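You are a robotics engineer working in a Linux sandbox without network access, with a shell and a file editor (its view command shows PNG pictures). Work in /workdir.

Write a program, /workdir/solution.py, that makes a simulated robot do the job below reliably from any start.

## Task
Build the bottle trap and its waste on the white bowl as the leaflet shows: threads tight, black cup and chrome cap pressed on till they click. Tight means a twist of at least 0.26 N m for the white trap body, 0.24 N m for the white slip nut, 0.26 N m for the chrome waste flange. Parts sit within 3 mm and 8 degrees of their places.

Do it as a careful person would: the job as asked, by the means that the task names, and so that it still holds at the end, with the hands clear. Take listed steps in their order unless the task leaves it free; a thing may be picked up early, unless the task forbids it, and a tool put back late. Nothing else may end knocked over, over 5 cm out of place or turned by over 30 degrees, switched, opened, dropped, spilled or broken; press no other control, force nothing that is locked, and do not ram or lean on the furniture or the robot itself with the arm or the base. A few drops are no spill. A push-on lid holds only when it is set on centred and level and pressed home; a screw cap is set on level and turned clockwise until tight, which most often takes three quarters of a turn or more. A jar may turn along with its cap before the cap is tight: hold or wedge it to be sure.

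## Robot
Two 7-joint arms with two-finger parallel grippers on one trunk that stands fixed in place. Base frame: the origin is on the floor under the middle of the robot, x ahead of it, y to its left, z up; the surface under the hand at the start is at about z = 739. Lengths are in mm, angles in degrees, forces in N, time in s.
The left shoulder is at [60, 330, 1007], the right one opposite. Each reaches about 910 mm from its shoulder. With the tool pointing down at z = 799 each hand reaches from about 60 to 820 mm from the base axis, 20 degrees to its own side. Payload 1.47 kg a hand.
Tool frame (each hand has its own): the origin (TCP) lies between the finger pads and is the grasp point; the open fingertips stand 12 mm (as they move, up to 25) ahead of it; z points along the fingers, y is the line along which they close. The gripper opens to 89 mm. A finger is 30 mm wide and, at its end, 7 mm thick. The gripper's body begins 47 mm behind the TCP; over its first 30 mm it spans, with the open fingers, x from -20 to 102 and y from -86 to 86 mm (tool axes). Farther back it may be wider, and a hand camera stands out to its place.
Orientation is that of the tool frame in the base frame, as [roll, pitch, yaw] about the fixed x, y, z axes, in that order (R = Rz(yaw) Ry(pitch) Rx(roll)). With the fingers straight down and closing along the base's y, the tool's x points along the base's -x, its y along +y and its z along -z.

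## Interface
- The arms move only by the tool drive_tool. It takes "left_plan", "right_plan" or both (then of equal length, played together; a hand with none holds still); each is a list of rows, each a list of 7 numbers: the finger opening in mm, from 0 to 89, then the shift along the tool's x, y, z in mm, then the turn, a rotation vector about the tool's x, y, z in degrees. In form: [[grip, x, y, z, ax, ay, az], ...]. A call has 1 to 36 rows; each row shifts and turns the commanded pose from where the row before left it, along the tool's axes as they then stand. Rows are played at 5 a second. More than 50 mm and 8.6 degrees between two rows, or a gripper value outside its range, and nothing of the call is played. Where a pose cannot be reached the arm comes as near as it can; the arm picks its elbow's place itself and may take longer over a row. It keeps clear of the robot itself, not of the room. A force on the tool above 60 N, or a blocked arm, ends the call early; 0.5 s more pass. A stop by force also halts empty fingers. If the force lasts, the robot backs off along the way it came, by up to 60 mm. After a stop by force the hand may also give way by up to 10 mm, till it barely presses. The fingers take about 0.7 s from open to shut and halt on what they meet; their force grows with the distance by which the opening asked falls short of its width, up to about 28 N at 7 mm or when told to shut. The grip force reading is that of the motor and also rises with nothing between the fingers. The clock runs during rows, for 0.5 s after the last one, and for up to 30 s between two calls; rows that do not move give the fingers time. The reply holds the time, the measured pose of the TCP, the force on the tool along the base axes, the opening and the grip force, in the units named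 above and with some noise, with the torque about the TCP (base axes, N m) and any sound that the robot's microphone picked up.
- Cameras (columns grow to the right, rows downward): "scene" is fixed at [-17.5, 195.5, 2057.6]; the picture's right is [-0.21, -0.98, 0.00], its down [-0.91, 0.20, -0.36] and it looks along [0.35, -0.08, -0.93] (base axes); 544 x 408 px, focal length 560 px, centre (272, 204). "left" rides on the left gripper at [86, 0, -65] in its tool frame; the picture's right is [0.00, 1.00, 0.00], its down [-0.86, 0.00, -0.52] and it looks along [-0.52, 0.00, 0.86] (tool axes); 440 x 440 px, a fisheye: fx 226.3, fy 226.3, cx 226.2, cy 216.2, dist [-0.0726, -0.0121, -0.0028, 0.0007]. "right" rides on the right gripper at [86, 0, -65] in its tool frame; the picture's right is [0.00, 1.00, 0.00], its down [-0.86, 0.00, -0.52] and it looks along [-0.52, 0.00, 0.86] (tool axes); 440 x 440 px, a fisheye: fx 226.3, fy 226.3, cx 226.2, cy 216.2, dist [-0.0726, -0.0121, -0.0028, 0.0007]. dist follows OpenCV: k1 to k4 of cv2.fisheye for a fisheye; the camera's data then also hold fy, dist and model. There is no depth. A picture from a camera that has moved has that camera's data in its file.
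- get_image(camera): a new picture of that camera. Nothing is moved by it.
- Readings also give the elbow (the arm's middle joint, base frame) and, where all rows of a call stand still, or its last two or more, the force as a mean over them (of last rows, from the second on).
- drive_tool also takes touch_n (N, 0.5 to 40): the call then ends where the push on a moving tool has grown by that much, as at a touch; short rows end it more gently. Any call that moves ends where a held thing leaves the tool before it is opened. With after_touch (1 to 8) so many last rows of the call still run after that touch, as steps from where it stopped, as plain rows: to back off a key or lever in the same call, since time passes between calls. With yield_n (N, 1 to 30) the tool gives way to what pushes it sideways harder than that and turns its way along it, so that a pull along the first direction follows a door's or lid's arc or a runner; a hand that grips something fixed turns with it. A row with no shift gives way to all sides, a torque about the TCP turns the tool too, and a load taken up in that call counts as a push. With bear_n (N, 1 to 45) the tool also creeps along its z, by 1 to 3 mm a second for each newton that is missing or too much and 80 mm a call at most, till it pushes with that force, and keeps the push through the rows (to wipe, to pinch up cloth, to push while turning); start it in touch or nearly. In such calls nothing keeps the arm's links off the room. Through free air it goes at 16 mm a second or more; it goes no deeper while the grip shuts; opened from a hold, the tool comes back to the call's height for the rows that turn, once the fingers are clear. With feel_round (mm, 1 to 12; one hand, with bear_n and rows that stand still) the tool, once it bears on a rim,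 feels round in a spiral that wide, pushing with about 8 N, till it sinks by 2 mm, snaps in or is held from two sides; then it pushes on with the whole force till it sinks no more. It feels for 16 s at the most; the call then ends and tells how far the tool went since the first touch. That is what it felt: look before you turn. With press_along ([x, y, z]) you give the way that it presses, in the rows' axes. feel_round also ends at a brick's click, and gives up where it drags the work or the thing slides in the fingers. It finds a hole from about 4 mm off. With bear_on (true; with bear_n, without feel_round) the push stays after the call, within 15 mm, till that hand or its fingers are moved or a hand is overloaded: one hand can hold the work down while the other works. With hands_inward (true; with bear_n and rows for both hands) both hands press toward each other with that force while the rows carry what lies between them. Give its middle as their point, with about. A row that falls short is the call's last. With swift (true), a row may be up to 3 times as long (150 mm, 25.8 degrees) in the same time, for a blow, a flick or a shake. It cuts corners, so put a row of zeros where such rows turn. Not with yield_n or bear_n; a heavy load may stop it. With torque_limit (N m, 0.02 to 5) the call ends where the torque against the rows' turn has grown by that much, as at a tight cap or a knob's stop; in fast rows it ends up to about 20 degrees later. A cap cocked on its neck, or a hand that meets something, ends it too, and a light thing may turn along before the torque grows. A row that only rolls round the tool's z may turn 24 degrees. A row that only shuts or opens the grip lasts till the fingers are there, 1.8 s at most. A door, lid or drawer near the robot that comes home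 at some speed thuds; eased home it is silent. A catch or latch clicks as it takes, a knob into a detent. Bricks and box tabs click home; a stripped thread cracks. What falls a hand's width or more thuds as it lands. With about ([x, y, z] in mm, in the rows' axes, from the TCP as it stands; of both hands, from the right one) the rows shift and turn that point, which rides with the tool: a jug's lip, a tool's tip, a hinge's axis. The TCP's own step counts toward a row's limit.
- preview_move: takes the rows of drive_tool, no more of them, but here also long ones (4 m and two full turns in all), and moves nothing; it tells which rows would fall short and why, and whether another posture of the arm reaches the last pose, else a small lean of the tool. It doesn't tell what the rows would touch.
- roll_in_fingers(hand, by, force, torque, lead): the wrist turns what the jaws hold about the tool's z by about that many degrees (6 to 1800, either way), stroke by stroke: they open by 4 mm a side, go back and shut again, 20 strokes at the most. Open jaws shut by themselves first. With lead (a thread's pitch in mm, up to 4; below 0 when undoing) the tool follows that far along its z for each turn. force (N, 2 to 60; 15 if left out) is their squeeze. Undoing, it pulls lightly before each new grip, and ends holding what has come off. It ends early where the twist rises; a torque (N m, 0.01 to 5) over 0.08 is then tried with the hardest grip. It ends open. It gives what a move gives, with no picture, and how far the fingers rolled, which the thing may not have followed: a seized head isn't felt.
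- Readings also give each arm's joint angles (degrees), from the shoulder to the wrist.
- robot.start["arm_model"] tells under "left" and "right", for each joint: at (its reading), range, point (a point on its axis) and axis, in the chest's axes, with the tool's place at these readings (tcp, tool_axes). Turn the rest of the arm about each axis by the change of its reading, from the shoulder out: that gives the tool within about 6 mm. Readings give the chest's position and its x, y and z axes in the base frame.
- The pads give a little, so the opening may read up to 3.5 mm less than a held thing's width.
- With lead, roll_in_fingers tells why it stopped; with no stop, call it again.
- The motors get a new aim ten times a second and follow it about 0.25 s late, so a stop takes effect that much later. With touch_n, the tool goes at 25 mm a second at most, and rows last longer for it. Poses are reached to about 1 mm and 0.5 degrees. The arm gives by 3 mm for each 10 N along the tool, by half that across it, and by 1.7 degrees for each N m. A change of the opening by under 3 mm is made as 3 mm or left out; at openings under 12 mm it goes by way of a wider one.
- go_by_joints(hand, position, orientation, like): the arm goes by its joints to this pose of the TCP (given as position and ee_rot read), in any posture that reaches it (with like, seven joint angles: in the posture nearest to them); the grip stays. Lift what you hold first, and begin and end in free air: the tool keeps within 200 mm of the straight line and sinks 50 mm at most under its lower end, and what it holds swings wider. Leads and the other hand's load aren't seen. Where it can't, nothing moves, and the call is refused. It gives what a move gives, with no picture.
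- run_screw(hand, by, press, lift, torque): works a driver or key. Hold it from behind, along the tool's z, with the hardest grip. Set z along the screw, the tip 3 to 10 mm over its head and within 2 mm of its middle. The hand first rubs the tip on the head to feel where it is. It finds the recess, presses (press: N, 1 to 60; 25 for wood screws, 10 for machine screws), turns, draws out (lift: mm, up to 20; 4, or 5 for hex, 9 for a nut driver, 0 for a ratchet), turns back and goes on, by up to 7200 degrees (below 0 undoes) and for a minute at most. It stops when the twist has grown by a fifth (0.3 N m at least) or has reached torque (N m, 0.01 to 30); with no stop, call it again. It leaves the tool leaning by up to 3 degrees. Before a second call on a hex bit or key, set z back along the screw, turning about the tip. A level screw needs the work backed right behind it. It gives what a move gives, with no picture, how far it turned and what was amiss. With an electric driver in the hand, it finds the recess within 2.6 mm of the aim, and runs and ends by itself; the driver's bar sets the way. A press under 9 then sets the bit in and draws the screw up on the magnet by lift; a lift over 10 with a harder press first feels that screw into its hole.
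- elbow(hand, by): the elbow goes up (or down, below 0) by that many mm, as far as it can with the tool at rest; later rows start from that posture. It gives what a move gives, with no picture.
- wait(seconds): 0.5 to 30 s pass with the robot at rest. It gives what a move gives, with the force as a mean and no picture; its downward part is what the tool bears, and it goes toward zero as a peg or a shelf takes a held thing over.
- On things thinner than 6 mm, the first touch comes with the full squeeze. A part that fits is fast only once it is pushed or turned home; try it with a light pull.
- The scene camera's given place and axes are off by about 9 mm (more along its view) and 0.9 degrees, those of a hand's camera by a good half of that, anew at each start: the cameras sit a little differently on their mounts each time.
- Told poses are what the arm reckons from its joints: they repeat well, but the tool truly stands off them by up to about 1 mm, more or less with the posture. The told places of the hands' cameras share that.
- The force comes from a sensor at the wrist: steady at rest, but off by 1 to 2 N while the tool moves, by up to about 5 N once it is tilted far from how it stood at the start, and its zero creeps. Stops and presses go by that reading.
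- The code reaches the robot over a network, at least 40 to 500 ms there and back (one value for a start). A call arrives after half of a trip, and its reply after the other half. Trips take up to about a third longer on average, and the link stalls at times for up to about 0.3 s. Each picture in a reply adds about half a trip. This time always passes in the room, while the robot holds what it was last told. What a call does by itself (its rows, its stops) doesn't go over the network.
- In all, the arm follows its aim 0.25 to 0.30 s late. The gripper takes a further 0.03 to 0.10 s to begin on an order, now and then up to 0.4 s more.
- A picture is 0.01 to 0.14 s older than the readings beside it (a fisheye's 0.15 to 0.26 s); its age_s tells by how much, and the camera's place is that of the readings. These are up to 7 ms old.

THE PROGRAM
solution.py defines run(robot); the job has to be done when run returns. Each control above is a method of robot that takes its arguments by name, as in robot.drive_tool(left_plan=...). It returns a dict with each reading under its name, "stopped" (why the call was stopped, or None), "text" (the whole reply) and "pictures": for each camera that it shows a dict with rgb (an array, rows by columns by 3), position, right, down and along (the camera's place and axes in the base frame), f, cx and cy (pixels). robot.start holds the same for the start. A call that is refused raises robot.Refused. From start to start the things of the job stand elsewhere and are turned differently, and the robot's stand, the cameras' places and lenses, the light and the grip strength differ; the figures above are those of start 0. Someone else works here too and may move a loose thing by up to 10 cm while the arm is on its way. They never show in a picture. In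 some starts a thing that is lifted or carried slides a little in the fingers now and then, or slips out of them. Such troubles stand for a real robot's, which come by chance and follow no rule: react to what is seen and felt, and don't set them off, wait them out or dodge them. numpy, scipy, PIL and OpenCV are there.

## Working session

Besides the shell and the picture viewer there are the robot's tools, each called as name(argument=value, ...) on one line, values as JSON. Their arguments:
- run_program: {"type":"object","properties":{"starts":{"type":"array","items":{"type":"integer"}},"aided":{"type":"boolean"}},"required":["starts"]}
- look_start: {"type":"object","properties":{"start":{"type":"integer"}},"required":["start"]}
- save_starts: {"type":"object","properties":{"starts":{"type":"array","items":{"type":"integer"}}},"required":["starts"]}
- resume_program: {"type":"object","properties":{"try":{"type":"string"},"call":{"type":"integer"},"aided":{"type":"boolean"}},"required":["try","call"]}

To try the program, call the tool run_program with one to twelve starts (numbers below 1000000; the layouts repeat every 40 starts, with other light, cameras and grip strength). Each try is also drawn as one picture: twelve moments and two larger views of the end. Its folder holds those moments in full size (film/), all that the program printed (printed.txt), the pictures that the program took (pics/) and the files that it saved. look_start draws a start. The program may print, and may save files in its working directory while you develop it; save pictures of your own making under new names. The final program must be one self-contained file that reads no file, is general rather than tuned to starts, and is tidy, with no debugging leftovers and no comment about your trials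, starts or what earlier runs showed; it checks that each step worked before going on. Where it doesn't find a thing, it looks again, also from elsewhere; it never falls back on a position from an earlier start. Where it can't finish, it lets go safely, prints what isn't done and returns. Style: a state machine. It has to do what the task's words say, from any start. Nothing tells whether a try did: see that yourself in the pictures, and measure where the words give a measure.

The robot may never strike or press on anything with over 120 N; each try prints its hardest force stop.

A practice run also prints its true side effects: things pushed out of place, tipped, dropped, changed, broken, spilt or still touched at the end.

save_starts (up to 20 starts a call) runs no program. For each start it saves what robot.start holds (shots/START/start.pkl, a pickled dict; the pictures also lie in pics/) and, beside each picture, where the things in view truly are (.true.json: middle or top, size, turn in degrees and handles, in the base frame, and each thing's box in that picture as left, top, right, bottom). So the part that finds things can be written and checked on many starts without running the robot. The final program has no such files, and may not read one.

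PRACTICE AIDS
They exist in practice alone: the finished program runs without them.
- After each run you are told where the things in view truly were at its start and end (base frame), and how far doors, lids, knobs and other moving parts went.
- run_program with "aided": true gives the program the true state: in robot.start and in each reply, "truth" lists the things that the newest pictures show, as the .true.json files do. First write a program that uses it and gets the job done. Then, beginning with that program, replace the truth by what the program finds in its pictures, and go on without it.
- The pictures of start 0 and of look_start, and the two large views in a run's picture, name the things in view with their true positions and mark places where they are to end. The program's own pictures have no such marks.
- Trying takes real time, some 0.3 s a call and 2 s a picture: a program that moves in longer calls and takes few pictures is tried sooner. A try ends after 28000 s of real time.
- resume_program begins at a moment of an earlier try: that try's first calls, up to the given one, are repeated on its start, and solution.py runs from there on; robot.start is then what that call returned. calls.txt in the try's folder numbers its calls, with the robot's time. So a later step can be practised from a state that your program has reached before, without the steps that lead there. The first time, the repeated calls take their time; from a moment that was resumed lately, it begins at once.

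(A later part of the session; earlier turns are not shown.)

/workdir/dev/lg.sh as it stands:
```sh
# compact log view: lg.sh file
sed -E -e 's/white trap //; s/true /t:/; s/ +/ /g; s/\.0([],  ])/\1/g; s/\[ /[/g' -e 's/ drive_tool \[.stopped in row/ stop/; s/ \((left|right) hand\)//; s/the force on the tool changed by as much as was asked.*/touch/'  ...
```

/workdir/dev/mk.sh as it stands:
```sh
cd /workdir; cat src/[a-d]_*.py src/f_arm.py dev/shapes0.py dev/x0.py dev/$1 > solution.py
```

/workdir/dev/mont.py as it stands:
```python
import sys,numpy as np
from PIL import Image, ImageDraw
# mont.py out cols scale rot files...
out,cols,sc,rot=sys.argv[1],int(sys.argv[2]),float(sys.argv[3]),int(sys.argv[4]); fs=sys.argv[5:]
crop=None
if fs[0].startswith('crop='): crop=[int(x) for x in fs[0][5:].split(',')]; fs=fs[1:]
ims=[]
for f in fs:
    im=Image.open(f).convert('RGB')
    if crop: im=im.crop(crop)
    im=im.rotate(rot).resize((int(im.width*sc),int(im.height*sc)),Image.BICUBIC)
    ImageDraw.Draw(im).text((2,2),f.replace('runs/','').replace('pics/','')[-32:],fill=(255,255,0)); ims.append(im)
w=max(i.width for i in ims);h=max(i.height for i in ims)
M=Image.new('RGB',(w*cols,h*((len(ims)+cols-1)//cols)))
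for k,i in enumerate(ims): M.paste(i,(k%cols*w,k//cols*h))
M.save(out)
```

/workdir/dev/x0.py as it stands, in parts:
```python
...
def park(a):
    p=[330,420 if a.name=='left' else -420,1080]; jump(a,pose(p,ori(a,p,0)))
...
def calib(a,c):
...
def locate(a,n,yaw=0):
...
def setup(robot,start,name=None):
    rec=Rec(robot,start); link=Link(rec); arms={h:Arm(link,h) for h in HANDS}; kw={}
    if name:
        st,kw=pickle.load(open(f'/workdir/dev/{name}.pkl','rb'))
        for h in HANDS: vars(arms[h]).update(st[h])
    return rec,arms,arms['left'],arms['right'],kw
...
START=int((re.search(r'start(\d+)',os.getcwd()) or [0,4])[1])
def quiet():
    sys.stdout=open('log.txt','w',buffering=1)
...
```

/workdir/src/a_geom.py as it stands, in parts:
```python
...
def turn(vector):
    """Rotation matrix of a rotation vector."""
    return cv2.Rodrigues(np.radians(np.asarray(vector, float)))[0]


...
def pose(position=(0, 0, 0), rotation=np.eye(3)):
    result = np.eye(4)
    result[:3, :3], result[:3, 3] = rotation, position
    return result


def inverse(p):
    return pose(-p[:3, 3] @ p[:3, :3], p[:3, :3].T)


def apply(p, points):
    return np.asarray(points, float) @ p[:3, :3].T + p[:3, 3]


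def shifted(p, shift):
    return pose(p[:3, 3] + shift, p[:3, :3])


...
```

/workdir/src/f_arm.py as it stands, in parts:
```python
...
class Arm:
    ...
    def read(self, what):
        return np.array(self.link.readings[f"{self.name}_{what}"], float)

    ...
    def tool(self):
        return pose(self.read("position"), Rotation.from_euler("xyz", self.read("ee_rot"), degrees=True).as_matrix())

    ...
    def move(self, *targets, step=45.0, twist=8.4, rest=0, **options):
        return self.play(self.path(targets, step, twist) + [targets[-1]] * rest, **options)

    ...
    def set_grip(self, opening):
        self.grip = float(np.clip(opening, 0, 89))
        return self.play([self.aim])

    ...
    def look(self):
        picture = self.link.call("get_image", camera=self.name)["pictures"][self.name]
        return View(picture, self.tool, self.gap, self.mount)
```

```bash
cd /workdir && for s in 164 84 124; do echo == $s; sh dev/lg.sh runs/016_start$s/log.txt | sed -E 's/\[[0-9. -]+\] yaw/yaw/; s/T \[[-0-9.]+ [-0-9.]+ /Tz[/; s/F \[[-0-9.]+ [-0-9.]+ /Fz[/' | grep -v -E "stop [0-9]+: touch|inhand|grasp" | awk '/push/{printf "%s:%s,%s ", $3,$4,$7; next} /^[0-9]+ yaw/{printf "%s %s%s; ", $3,$5,$6; next} {print}' | cut -c1-330; done
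```

```text
== 164
33 in tip=2.2 yaw -25.9 Fz[0.1] Tz[0.01] gap 0 19.1
34 spread yaw -25.9 Fz[0.3] Tz[0.02] gap 18.4 0.1
38 seat z=53.9 yaw -35.9 Fz[0.9] Tz[0.01] gap 18.4 0.1
10:z=51,Fz[4.8] 20:z=49.7,Fz[15.9] 41 z=49.9 yaw -35.9 Fz[0.6] Tz[0.02] gap 18.4 0.0
42 z=49.8 yaw -35.9 Fz[-0.1] Tz[0.02] gap 0 20.9
45 tips z=59.6 yaw -35.9 Fz[0.7] Tz[0.01] gap 38 0.0
20:z=59.1,Fz[16.3] 30:z=59,Fz[25.3] 40:z=58.7,Fz[34.2] 45:z=58.2,Fz[38.8] 50 z=59.7 yaw -36 Fz[2.4] Tz[0.01] gap 37.2 0.9
 # 52 stop 1: the held thing left the tool; the commanded pose is now the measured one']
 t:green bowl seal [532, -13, 806] 122 0 [801, 810]
 t:bowl [532, -13, 779] -89 0 [751, 807]
70 z=58.4 yaw -169.7 Fz[-0.4] Tz[0.03] gap 41.2 27.8
 t:body [532, 1, 845] 90 0 [803, 887]
 t:bowl [532, -13, 779] -89 0 [751, 807]
79 turned 288 yaw -173.7 Fz[20.2] Tz[0.02] gap 42 27.7
 t:body [518, -9, 843] 162 0 [801, 885]
 t:bowl [531, -13, 779] -97 0 [751, 807]
86 turned 288 yaw -173.9 Fz[19.3] Tz[0.05] gap 42 28.0
 t:body [523, -24, 841] -126 0 [799, 883]
 t:bowl [531, -13, 779] -104 0 [751, 807]
93 turned 288 yaw -173.4 Fz[19.7] Tz[0.06] gap 41.6 27.5
 t:body [539, -24, 839] -54 0 [797, 881]
 t:bowl [532, -13, 779] -110 0 [751, 807]
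 # 101 stop 36: the torque grew by the amount asked; the commanded pose is now the measured one']
100 turned 278 yaw -163.3 Fz[0.8] Tz[0. ] gap 41.2 27.7
 t:body [544, -6, 837] 28 0 [795, 879]
 t:bowl [532, -12, 779] -114 0 [751, 807]
106 press 48 yaw 114.1 Fz[41.9] Tz[-0.02] gap 42 28.1
109.2 Tz[0.35]gap; 103.1 Tz[0.38]gap;  t:bowl [533, -13, 779] -124 0 [751, 807]
 t:body [546, -8, 837] 18 0 [795, 879]
110 unloaded yaw 102.6 Fz[1.6] Tz[0. ] gap 42 28.2
 t:body [532, 1, 837] 90 0 [795, 879]
 t:bowl [532, -13, 779] -52 0 [751, 807]
133 seat z=123.8 yaw 34.1 Fz[0.2] Tz[0. ] gap 32 27.0
8:z=123.4,Fz[5.9] 12:z=122.3,Fz[8. 136 z=122.3 yaw 34.1 Fz[0.3] Tz[0. ] gap 32 27.6
141 tips z=218.5 yaw 34.1 Fz[0.8] Tz[-0.01] gap 15.9 0.0
10:z=217,Fz[6.8] 15:z=215.4,Fz[11.3] 20:z=212.4,Fz[14.4] 20:z=209.7,Fz[13.7] 25:z=202.4,Fz[12.5] 25:z=195.6,Fz[13.5] 30:z=192.9,Fz[22.6] 35:z=192.8,Fz[30.4] 40:z=192.7,Fz[35.6] 151 z=193.2 yaw 34.2 Fz[2.3] Tz[-0.01] gap 15.9 0.2
seetop grey inlet pipe [0.27 -0.86 96.98] [-0.06 -0.54 191.98] 0.75
 t:grey inlet pipe [532, -13, 897] -59 0 [849, 944]
165 in tip=9.1 yaw -11.6 Fz[12. ] Tz[0.03] gap 0 19.8
166 spread yaw -11.6 Fz[1.6] Tz[-0.01] gap 4 0.0
 t:blue cone washer [374, 264, 756] -55 0 [751, 760]
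 t:blue cone washer [374, 264, 756] -55 0 [751, 760]
179 in tip=4.5 yaw -11.8 Fz[-0.2] Tz[-0.01] gap 0 23.1
180 spread yaw -11.8 Fz[-0.2] Tz[-0.01] gap 0 0.2
 t:blue cone washer [374, 264, 756] -53 0 [751, 760]
 t:blue cone washer [374, 264, 756] -53 0 [751, 760]
193 in tip=7 yaw -11.9 Fz[0.2] Tz[0. ] gap 0 21.2
194 spread yaw -11.9 Fz[4.5] Tz[0. ] gap 0 21.5
 # 196 stop 2: the held thing left the tool; the commanded pose is now the measured one']
 t:blue cone washer [379, 266, 756] -59 0 [751, 760]
200 seat z=184.8 yaw -36 Fz[0.8] Tz[0. ] gap 3.6 0.7
 t:blue cone washer [379, 266, 756] -59 0 [751, 760]
202 z=184.8 yaw -36 Fz[0. ] Tz[0. ] gap 0 23.0
 t:blue cone washer [379, 266, 756] -59 0 [751, 760]
 t:blue cone washer [379, 266, 756] -59 0 [751, 760]
 t:grey inlet pipe [532, -13, 897] -59 0 [849, 944]
== 84
33 in tip=2.1 yaw -26.2 Fz[0.3] Tz[0. ] gap 0 22.9
34 spread yaw -26.2 Fz[1.5] Tz[0. ] gap 18.3 0.0
38 seat z=54.2 yaw -36 Fz[0.8] Tz[0. ] gap 18.3 0.1
10:z=52.2,Fz[5.8] 20:z=49.2,Fz[14.1] 41 z=49.4 yaw -36 Fz[0.6] Tz[0.01] gap 18.3 0.0
42 z=49.4 yaw -36 Fz[0.1] Tz[0. ] gap 0 20.0
45 tips z=59.7 yaw -36 Fz[0.8] Tz[0. ] gap 38.1 0.1
20:z=58.9,Fz[16.5] 30:z=58.5,Fz[27. 40:z=58.4,Fz[36.2] 45:z=58.4,Fz[39.7] 50 z=59.9 yaw -36 Fz[1.5] Tz[0. ] gap 37.5 0.5
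 # 52 stop 1: the held thing left the tool; the commanded pose is now the measured one']
 t:green bowl seal [532, -12, 806] 122 0 [801, 810]
 t:bowl [532, -13, 779] -89 0 [751, 807]
70 z=57.5 yaw 115.8 Fz[-0.5] Tz[0.02] gap 41.1 28.0
 t:body [545, -9, 845] 15 0 [803, 887]
 t:bowl [532, -13, 779] -89 0 [751, 807]
79 turned 288 yaw -173.8 Fz[19.3] Tz[0.02] gap 41.1 27.6
 t:body [533, 1, 843] 87 0 [801, 885]
 t:bowl [532, -12, 779] -92 0 [751, 807]
86 turned 288 yaw -173.4 Fz[19.3] Tz[0. ] gap 41.7 27.8
 t:body [519, -8, 841] 159 0 [798, 883]
 t:bowl [531, -13, 779] -95 0 [751, 807]
93 turned 288 yaw -173.5 Fz[20.3] Tz[-0.01] gap 42 27.6
 t:body [523, -23, 839] -129 0 [797, 881]
 t:bowl [532, -13, 779] -98 0 [751, 807]
 # 101 stop 35: the torque grew by the amount asked; the commanded pose is now the measured one']
100 turned 262 yaw -148.2 Fz[1.6] Tz[-0.03] gap 41.1 26.1
 t:body [544, -18, 837] -25 0 [795, 879]
 t:bowl [532, -12, 779] -97 0 [751, 807]
106 press 48 yaw 114.1 Fz[41.7] Tz[-0.01] gap 42.3 28.2
108.8 Tz[0.26]gap; 102.9 Tz[0.24]gap; 96.3 ]Tz[0.11]; 90.4 Tz[0.21]gap; 84.9 Tz[0.33]gap; 78.7 ]Tz[0.26]; 72.8 Tz[0.21]gap; 66.3 ]Tz[0.13]; 60.7 Tz[0.22]gap; 55.1 Tz[0.36]gap;  t:body [542, -21, 837] -42 0 [795, 879]
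 t:bowl [532, -12, 779] -110 0 [751, 807]
118 unloaded yaw 54.9 Fz[7.4] Tz[0.01] gap 41.7 26.9
 t:body [532, 1, 838] 90 0 [796, 880]
 t:bowl [532, -13, 779] -95 0 [751, 807]
141 seat z=125.4 yaw 33.8 Fz[-0.7] Tz[0.01] gap 32.1 28.5
8:z=125,Fz[5.1] 12:z=123.2,Fz[7.5] 144 z=123.3 yaw 33.8 Fz[-0.1] Tz[0.01] gap 32.1 27.6
149 tips z=219.6 yaw 33.8 Fz[0.2] Tz[0.02] gap 15.9 0.2
10:z=219.1,Fz[8.2] 15:z=216.5,Fz[9.4] 20:z=211.4,Fz[9.8] 20:z=205.3,Fz[8.9] 25:z=197.9,Fz[12.3] 25:z=194.7,Fz[17.3] 30:z=194.4,Fz[26.1] 35:z=194.3,Fz[29.9] 40:z=194.2,Fz[34.8] 159 z=195 yaw 33.8 Fz[1.9] Tz[0.01] gap 15.6 0.1
seetop grey inlet pipe [0.44 -0.01 98.21] [-0.87 0.11 193.2 ] 0.74
 t:grey inlet pipe [532, -13, 898] -60 0 [850, 945]
173 in tip=2.3 yaw -11.5 Fz[-0.2] Tz[-0.02] gap 0 22.7
174 spread yaw -11.5 Fz[-0.2] Tz[-0.01] gap 0 0.2
 t:blue cone washer [372, 267, 756] -57 0 [751, 760]
 t:blue cone washer [372, 267, 756] -57 0 [751, 760]
187 in tip=2.8 yaw -11.7 Fz[-0.2] Tz[-0.02] gap 0 20.6
188 spread yaw -11.7 Fz[-0.3] Tz[-0.02] gap 0 0.0
 t:blue cone washer [373, 267, 756] -59 0 [751, 760]
 t:blue cone washer [373, 267, 756] -59 0 [751, 760]
201 in tip=8.5 yaw -11.4 Fz[-0.2] Tz[-0.02] gap 0 22.5
202 spread yaw -11.4 Fz[2.1] Tz[-0.04] gap 3.9 0.0
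 t:blue cone washer [374, 267, 756] -57 0 [751, 760]
208 seat z=187 yaw -35.8 Fz[0.1] Tz[-0.02] gap 3.9 0.0
 t:blue cone washer [374, 267, 756] -57 0 [751, 760]
210 z=187.3 yaw -35.8 Fz[0. ] Tz[-0.02] gap 0 22.9
 t:blue cone washer [374, 267, 756] -57 0 [751, 760]
 t:blue cone washer [374, 267, 756] -57 0 [751, 760]
 t:grey inlet pipe [532, -13, 898] -60 0 [850, 945]
== 124
33 in tip=1.9 yaw -25.9 Fz[0. ] Tz[0.02] gap 0 22.6
34 spread yaw -25.9 Fz[2.8] Tz[0. ] gap 18.5 0.0
38 seat z=51.5 yaw -36.1 Fz[0.3] Tz[0.01] gap 18.5 0.2
10:z=50.7,Fz[8. 20:z=49.5,Fz[16.4] 41 z=50 yaw -36.3 Fz[1.5] Tz[0.01] gap 18.5 0.1
42 z=49.8 yaw -36.2 Fz[-0.1] Tz[0.02] gap 0 21.3
45 tips z=62.3 yaw -36.2 Fz[0.9] Tz[0.01] gap 38.1 0.0
20:z=59.7,Fz[13.5] 30:z=59.5,Fz[25.9] 40:z=59.2,Fz[34.2] 45:z=59,Fz[39.7]  # 51 stop 7: the held thing left the tool; the commanded pose is now the measured one']
50 z=60.2 yaw -36 Fz[2.3] Tz[0.02] gap 37.1 0.2
 t:green bowl seal [532, -12, 806] 123 0 [801, 810]
 t:bowl [532, -12, 779] -90 0 [751, 807]
70 z=58.8 yaw -137 Fz[0.6] Tz[0.13] gap 41.3 27.4
 t:body [525, 0, 845] 121 0 [803, 887]
 t:bowl [532, -12, 779] -90 0 [751, 807]
79 turned 288 yaw -174 Fz[18.5] Tz[0.03] gap 41.6 27.3
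 t:body [518, -16, 843] -166 0 [801, 885]
 t:bowl [532, -12, 779] -91 0 [751, 807]
86 turned 288 yaw -174.1 Fz[21. ] Tz[0.04] gap 41.3 27.5
 t:body [531, -26, 841] -94 0 [799, 883]
 t:bowl [532, -12, 779] -94 0 [751, 807]
93 turned 288 yaw -173.7 Fz[19.4] Tz[0.03] gap 41.6 27.4
 t:body [544, -17, 839] -22 0 [797, 881]
 t:bowl [531, -12, 779] -96 0 [751, 807]
 # 101 stop 34: the torque grew by the amount asked; the commanded pose is now the measured one']
100 turned 259 yaw -145.3 Fz[1.3] Tz[0. ] gap 42 27.5
 t:body [534, 1, 837] 79 0 [795, 880]
 t:bowl [531, -12, 779] -97 0 [751, 807]
106 press 48 yaw 114.2 Fz[41.8] Tz[-0.01] gap 41.3 28.2
109.1 Tz[0.41]gap;  t:body [535, 1, 837] 77 0 [795, 879]
 t:bowl [532, -12, 779] -98 0 [751, 807]
109 unloaded yaw 108.6 Fz[0.4] Tz[0.01] gap 41.6 27.9
 t:body [532, 1, 837] 90 0 [795, 879]
 t:bowl [532, -13, 779] -85 0 [751, 807]
132 seat z=125.6 yaw 33.9 Fz[0.2] Tz[0.01] gap 31.8 27.8
8:z=125.5,Fz[6.2] 12:z=125.1,Fz[9.3] 135 z=125.1 yaw 33.9 Fz[0.6] Tz[0.01] gap 31.8 28.1
140 tips z=219.7 yaw 33.9 Fz[0.5] Tz[0. ] gap 15.7 0.0
10:z=219.5,Fz[8.8] 15:z=218.4,Fz[11.6] 20:z=215.5,Fz[14.6] 20:z=215.2,Fz[17.4] 25:z=213.5,Fz[19.2] 25:z=211,Fz[18.9] 30:z=206.1,Fz[19.6] 35:z=199,Fz[20.7] 40:z=193.3,Fz[26.6] 150 z=193.6 yaw 33.8 Fz[0.7] Tz[0.01] gap 16.1 0.6
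seetop grey inlet pipe [-0.11 -0.7 96.74] [-0.41 -0.03 191.74] 0.66
 t:grey inlet pipe [531, -13, 897] -60 0 [849, 944]
164 in tip=7.3 yaw -11.6 Fz[0.3] Tz[-0.01] gap 0 23.0
165 spread yaw -11.6 Fz[0.4] Tz[0. ] gap 3.1 0.1
 t:blue cone washer [372, 267, 764] -57 2 [759, 769]
 t:blue cone washer [368, 269, 756] -59 0 [751, 760]
178 in tip=7.9 yaw -11.3 Fz[0.3] Tz[0. ] gap 0 22.8
179 spread yaw -11.3 Fz[5.2] Tz[0. ] gap 5.6 0.0
 t:blue cone washer [368, 270, 756] -56 0 [751, 760]
 t:blue cone washer [368, 270, 756] -56 0 [751, 760]
192 in tip=8.3 yaw -10.8 Fz[0.1] Tz[0. ] gap 0 22.8
193 spread yaw -10.8 Fz[4.4] Tz[0.02] gap 5.9 0.5
 t:blue cone washer [368, 270, 756] -56 0 [751, 760]
199 seat z=185.4 yaw -36.1 Fz[0.2] Tz[0. ] gap 5.9 0.1
 t:blue cone washer [368, 270, 756] -56 0 [751, 760]
201 z=185.5 yaw -36.1 Fz[0.2] Tz[0. ] gap 0 22.8
 t:blue cone washer [368, 270, 756] -56 0 [751, 760]
 t:blue cone washer [368, 270, 756] -56 0 [751, 760]
 t:grey inlet pipe [531, -13, 897] -60 0 [849, 944]
```

```bash
cd /workdir && python3 dev/mont.py dev/v.png 5 1.5 0 crop=130,200,320,350 $(ls runs/015_start164/pics/*left.png | sed -n '10,14p') $(ls runs/015_start84/pics/*left.png | sed -n '10,14p') $(ls runs/013_start44/pics/*left.png | sed -n '10,14p') $(ls runs/015_start44/pics/*left.png | sed -n '9,11p') $(ls runs/016_start44/pics/*left.png | tail -10 | head -2)
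```

```text
(no output)
```

View /workdir/dev/v.png

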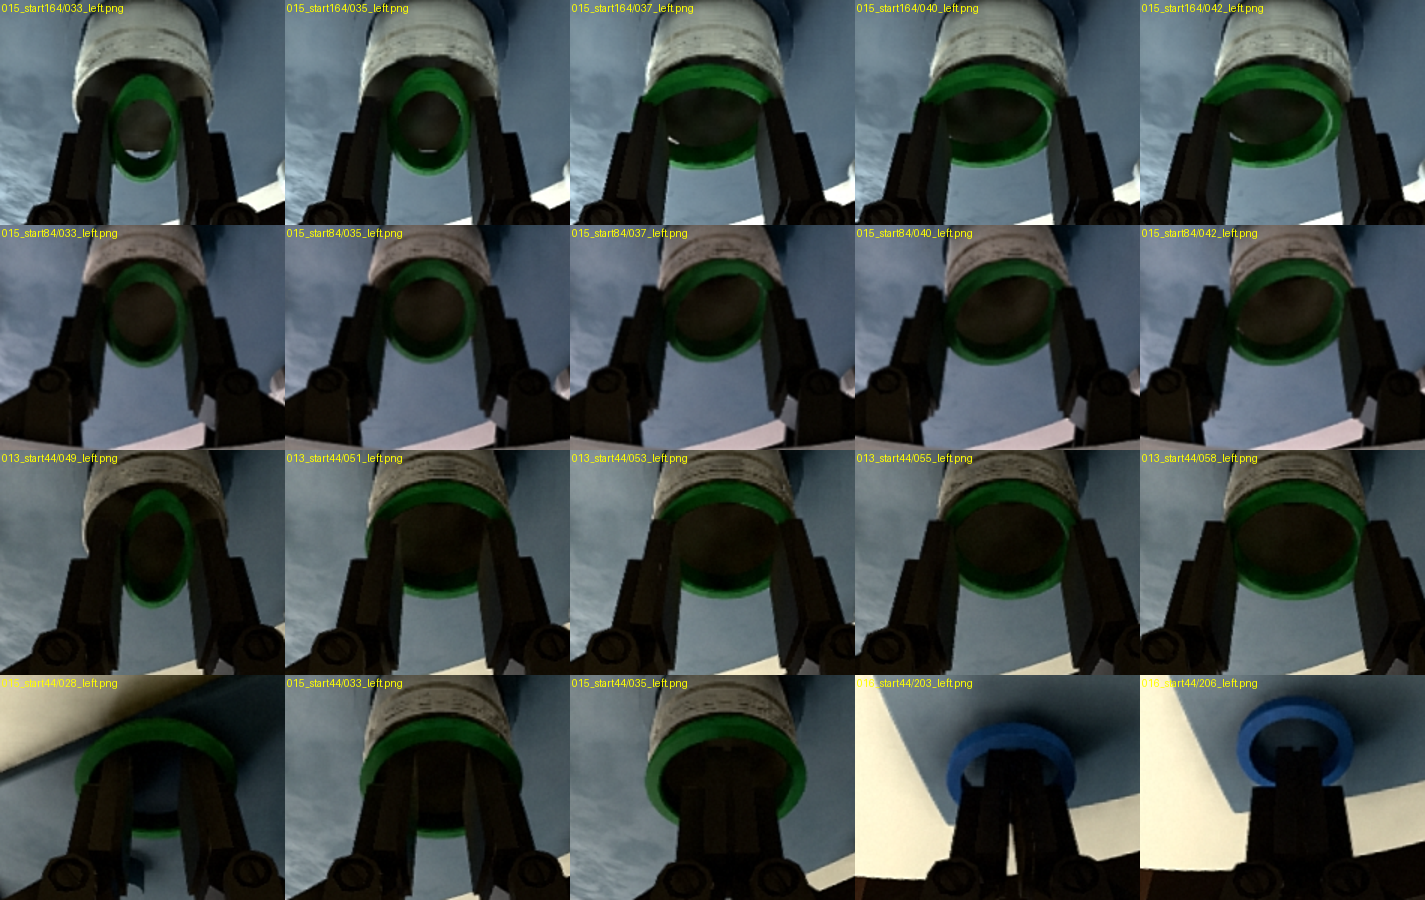

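```bash
cd /workdir && cat > dev/e13.py <<'EOF'
def run(robot):
    quiet(); rec,arms,L,R,_=setup(robot,4); v=START//40%3
    c=np.array(rec.T['white trap bowl']['centre'])-Z*28
    park(R); calib(L,c); n='blue cone washer'; home=np.array([420,170,L.base[2]])
    def st(tag):
        L.look(); t=rec.T[n]; print(tag,'g',L.gap,'Fz',L.read('contact_force')[2],(np.array(t['centre'])-apply(L.tool@L.H,Z*4.5)).round(1),'t%d'%t['tilt'],end=' | '); return t
    vs=[('horn',6),('corner',19),('corner',21),('wall',0)]; vs=vs[v:3]+vs[:v]+vs[3:]
    for kind,g in vs:
      for k in range(4):
        P=locate(L,n); R0=L.aim[:3,:3]; p=P[:3,3]; print(kind,g,end=': ')
        if kind=='horn':
            def at(lean,dx,dz):
                Rr=R0@turn(Y*lean); return pose(p+R0[:,0]*dx+Z*(dz+3)-Rr@[-12,0,24.3-3],Rr)
            L.grip=0; L.move(at(-25,-7,20),rest=2); L.move(at(-25,-7,3.5),at(-22,-12.5,3.5),at(-10,-13,3.5),at(0,-13,3.5),step=3,twist=4,rest=1); L.H=inverse(L.tool)@shifted(P,-R0[:,0]); st('in'); L.set_grip(g); rel=0
        else:
            Rr=R0@turn(-Y*45); off=R0[:,1]*17.5*(kind=='wall'); G=pose(p+off+Z*(2.5+3)-Rr@[-12,0,25-3],Rr)
            L.grip=18 if kind=='wall' else 0; rel=L.grip; L.move(shifted(G,Z*15),rest=2); L.move(G,step=4,rest=1); L.H=inverse(L.tool)@P; L.set_grip(g)
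        G=L.aim; L.move(shifted(G,Z*40),step=15); d=(home-p)*[1,1,0]; L.move(shifted(G,Z*100+d-X*50),shifted(G,Z*3+d),step=30,rest=1); st('held'); L.set_grip(rel); L.move(shifted(L.aim,Z*25),rest=1); t=st('up'); print()
        L.move(shifted(L.aim,Z*60)); L.set_grip(89)
        if t['tilt']>8 or t['centre'][2]>L.base[2]+10:
            L.look(); t=rec.T[n]
            if t['tilt']>8 or t['centre'][2]>L.base[2]+10: return
EOF
sh dev/mk.sh e13.py
```

```text
(no output)
```

run_program(starts=[44,84,124], aided=true)

```text
start 44: the program ran to its end; ended at 284 s after 226 calls; force stops 9, the hardest at 128 N; side effects: tr washer is still touched; picture: runs/017_start44/film.png
truly, at the start (base frame, mm): green bowl seal middle [615.0, 60.0, 756.0], turned 135.0 degrees; grey inlet pipe middle [547.0, -109.0, 799.0], turned -69.0 degrees; blue cone washer middle [371.0, 266.0, 756.0], turned -57.0 degrees; yellow basin gasket middle [373.0, -126.0, 757.0], turned 146.0 degrees; teal hair catcher middle [392.0, -222.0, 773.0], turned -165.0 degrees; white trap body middle [544.0, 231.0, 776.0], turned -42.0 degrees; white slip nut middle [348.0, -42.0, 761.0], turned -105.0 degrees; black waste cup middle [568.0, -322.0, 774.0], turned 61.0 degrees; chrome waste flange middle [464.0, -309.0, 767.0], turned -160.0 degrees; chrome waste cap middle [493.0, -206.0, 761.0], turned 85.0 degrees; white trap bowl middle [532.0, -13.0, 779.0], turned -89.0 degrees; trap parts board middle [487.0, -13.0, 755.0], turned -89.0 degrees
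truly, at the end (base frame, mm): green bowl seal middle [615.0, 60.0, 756.0], turned 135.0 degrees; grey inlet pipe middle [547.0, -109.0, 799.0], turned -69.0 degrees; blue cone washer middle [445.0, 194.0, 860.0], turned -72.0 degrees; yellow basin gasket middle [373.0, -126.0, 757.0], turned 146.0 degrees; teal hair catcher middle [392.0, -222.0, 773.0], turned -165.0 degrees; white trap body middle [582.0, 229.0, 776.0], turned -28.0 degrees; white slip nut middle [349.0, -42.0, 761.0], turned -105.0 degrees; black waste cup middle [568.0, -322.0, 774.0], turned 61.0 degrees; chrome waste flange middle [464.0, -309.0, 767.0], turned -160.0 degrees; chrome waste cap middle [493.0, -206.0, 761.0], turned 85.0 degrees; trap parts board middle [487.0, -14.0, 755.0], turned -89.0 degrees; white trap bowl middle [532.0, -13.0, 779.0], turned -89.0 degrees; trap leaflet middle [787.0, -21.0, 875.0], turned -88.0 degrees

start 84: the program ran to its end; ended at 301 s after 243 calls; force stops 10, the hardest at 85 N; side effects: none; picture: runs/017_start84/film.png
truly, at the start (base frame, mm): green bowl seal middle [615.0, 60.0, 756.0], turned 135.0 degrees; grey inlet pipe middle [547.0, -109.0, 799.0], turned -69.0 degrees; blue cone washer middle [371.0, 266.0, 756.0], turned -57.0 degrees; yellow basin gasket middle [373.0, -126.0, 757.0], turned 146.0 degrees; teal hair catcher middle [392.0, -222.0, 773.0], turned -165.0 degrees; white trap body middle [543.0, 230.0, 776.0], turned -42.0 degrees; white slip nut middle [348.0, -42.0, 761.0], turned -105.0 degrees; black waste cup middle [568.0, -322.0, 774.0], turned 61.0 degrees; chrome waste flange middle [464.0, -309.0, 767.0], turned -160.0 degrees; chrome waste cap middle [493.0, -206.0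, 761.0], turned 85.0 degrees; white trap bowl middle [532.0, -13.0, 779.0], turned -89.0 degrees; trap parts board middle [487.0, -13.0, 755.0], turned -89.0 degrees; trap leaflet middle [787.0, -21.0, 875.0], turned -88.0 degrees
truly, at the end (base frame, mm): green bowl seal middle [615.0, 60.0, 756.0], turned 135.0 degrees; grey inlet pipe middle [547.0, -109.0, 799.0], turned -69.0 degrees; blue cone washer middle [412.0, 172.0, 772.0], turned -125.0 degrees; yellow basin gasket middle [373.0, -126.0, 757.0], turned 146.0 degrees; teal hair catcher middle [392.0, -222.0, 773.0], turned -165.0 degrees; white trap body middle [580.0, 221.0, 776.0], turned -29.0 degrees; white slip nut middle [349.0, -42.0, 761.0], turned -105.0 degrees; black waste cup middle [568.0, -322.0, 774.0], turned 61.0 degrees; chrome waste flange middle [464.0, -309.0, 767.0], turned -160.0 degrees; chrome waste cap middle [493.0, -206.0, 761.0], turned 85.0 degrees; trap parts board middle [487.0, -13.0, 755.0], turned -89.0 degrees; white trap bowl middle [532.0, -13.0, 779.0], turned -89.0 degrees; trap leaflet middle [787.0, -21.0, 875.0], turned -88.0 degrees

start 124: the program ran to its end; ended at 275 s after 226 calls; force stops 6, the hardest at 89 N; side effects: tr washer is still touched; picture: runs/017_start124/film.png
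truly, at the start (base frame, mm): green bowl seal middle [615.0, 60.0, 756.0], turned 135.0 degrees; grey inlet pipe middle [547.0, -109.0, 799.0], turned -69.0 degrees; blue cone washer middle [371.0, 266.0, 756.0], turned -57.0 degrees; yellow basin gasket middle [373.0, -126.0, 757.0], turned 146.0 degrees; teal hair catcher middle [392.0, -222.0, 773.0], turned -165.0 degrees; white trap body middle [543.0, 230.0, 776.0], turned -42.0 degrees; white slip nut middle [348.0, -42.0, 761.0], turned -105.0 degrees; black waste cup middle [568.0, -322.0, 774.0], turned 61.0 degrees; chrome waste flange middle [464.0, -309.0, 767.0], turned -160.0 degrees; chrome waste cap middle [493.0, -206.0, 761.0], turned 85.0 degrees; white trap bowl middle [532.0, -13.0, 779.0], turned -89.0 degrees; trap parts board middle [487.0, -13.0, 755.0], turned -89.0 degrees; trap leaflet middle [787.0, -21.0, 875.0], turned -88.0 degrees
truly, at the end (base frame, mm): green bowl seal middle [615.0, 60.0, 756.0], turned 135.0 degrees; grey inlet pipe middle [547.0, -109.0, 799.0], turned -69.0 degrees; blue cone washer middle [445.0, 193.0, 860.0], turned -54.0 degrees; yellow basin gasket middle [373.0, -126.0, 757.0], turned 146.0 degrees; teal hair catcher middle [392.0, -222.0, 773.0], turned -165.0 degrees; white trap body middle [575.0, 220.0, 776.0], turned -41.0 degrees; white slip nut middle [349.0, -42.0, 761.0], turned -105.0 degrees; black waste cup middle [568.0, -322.0, 774.0], turned 61.0 degrees; chrome waste flange middle [464.0, -309.0, 767.0], turned -160.0 degrees; chrome waste cap middle [493.0, -206.0, 761.0], turned 85.0 degrees; trap parts board middle [487.0, -14.0, 755.0], turned -89.0 degrees; white trap bowl middle [532.0, -13.0, 779.0], turned -89.0 degrees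; trap leaflet middle [787.0, -21.0, 875.0], turned -88.0 degrees
```

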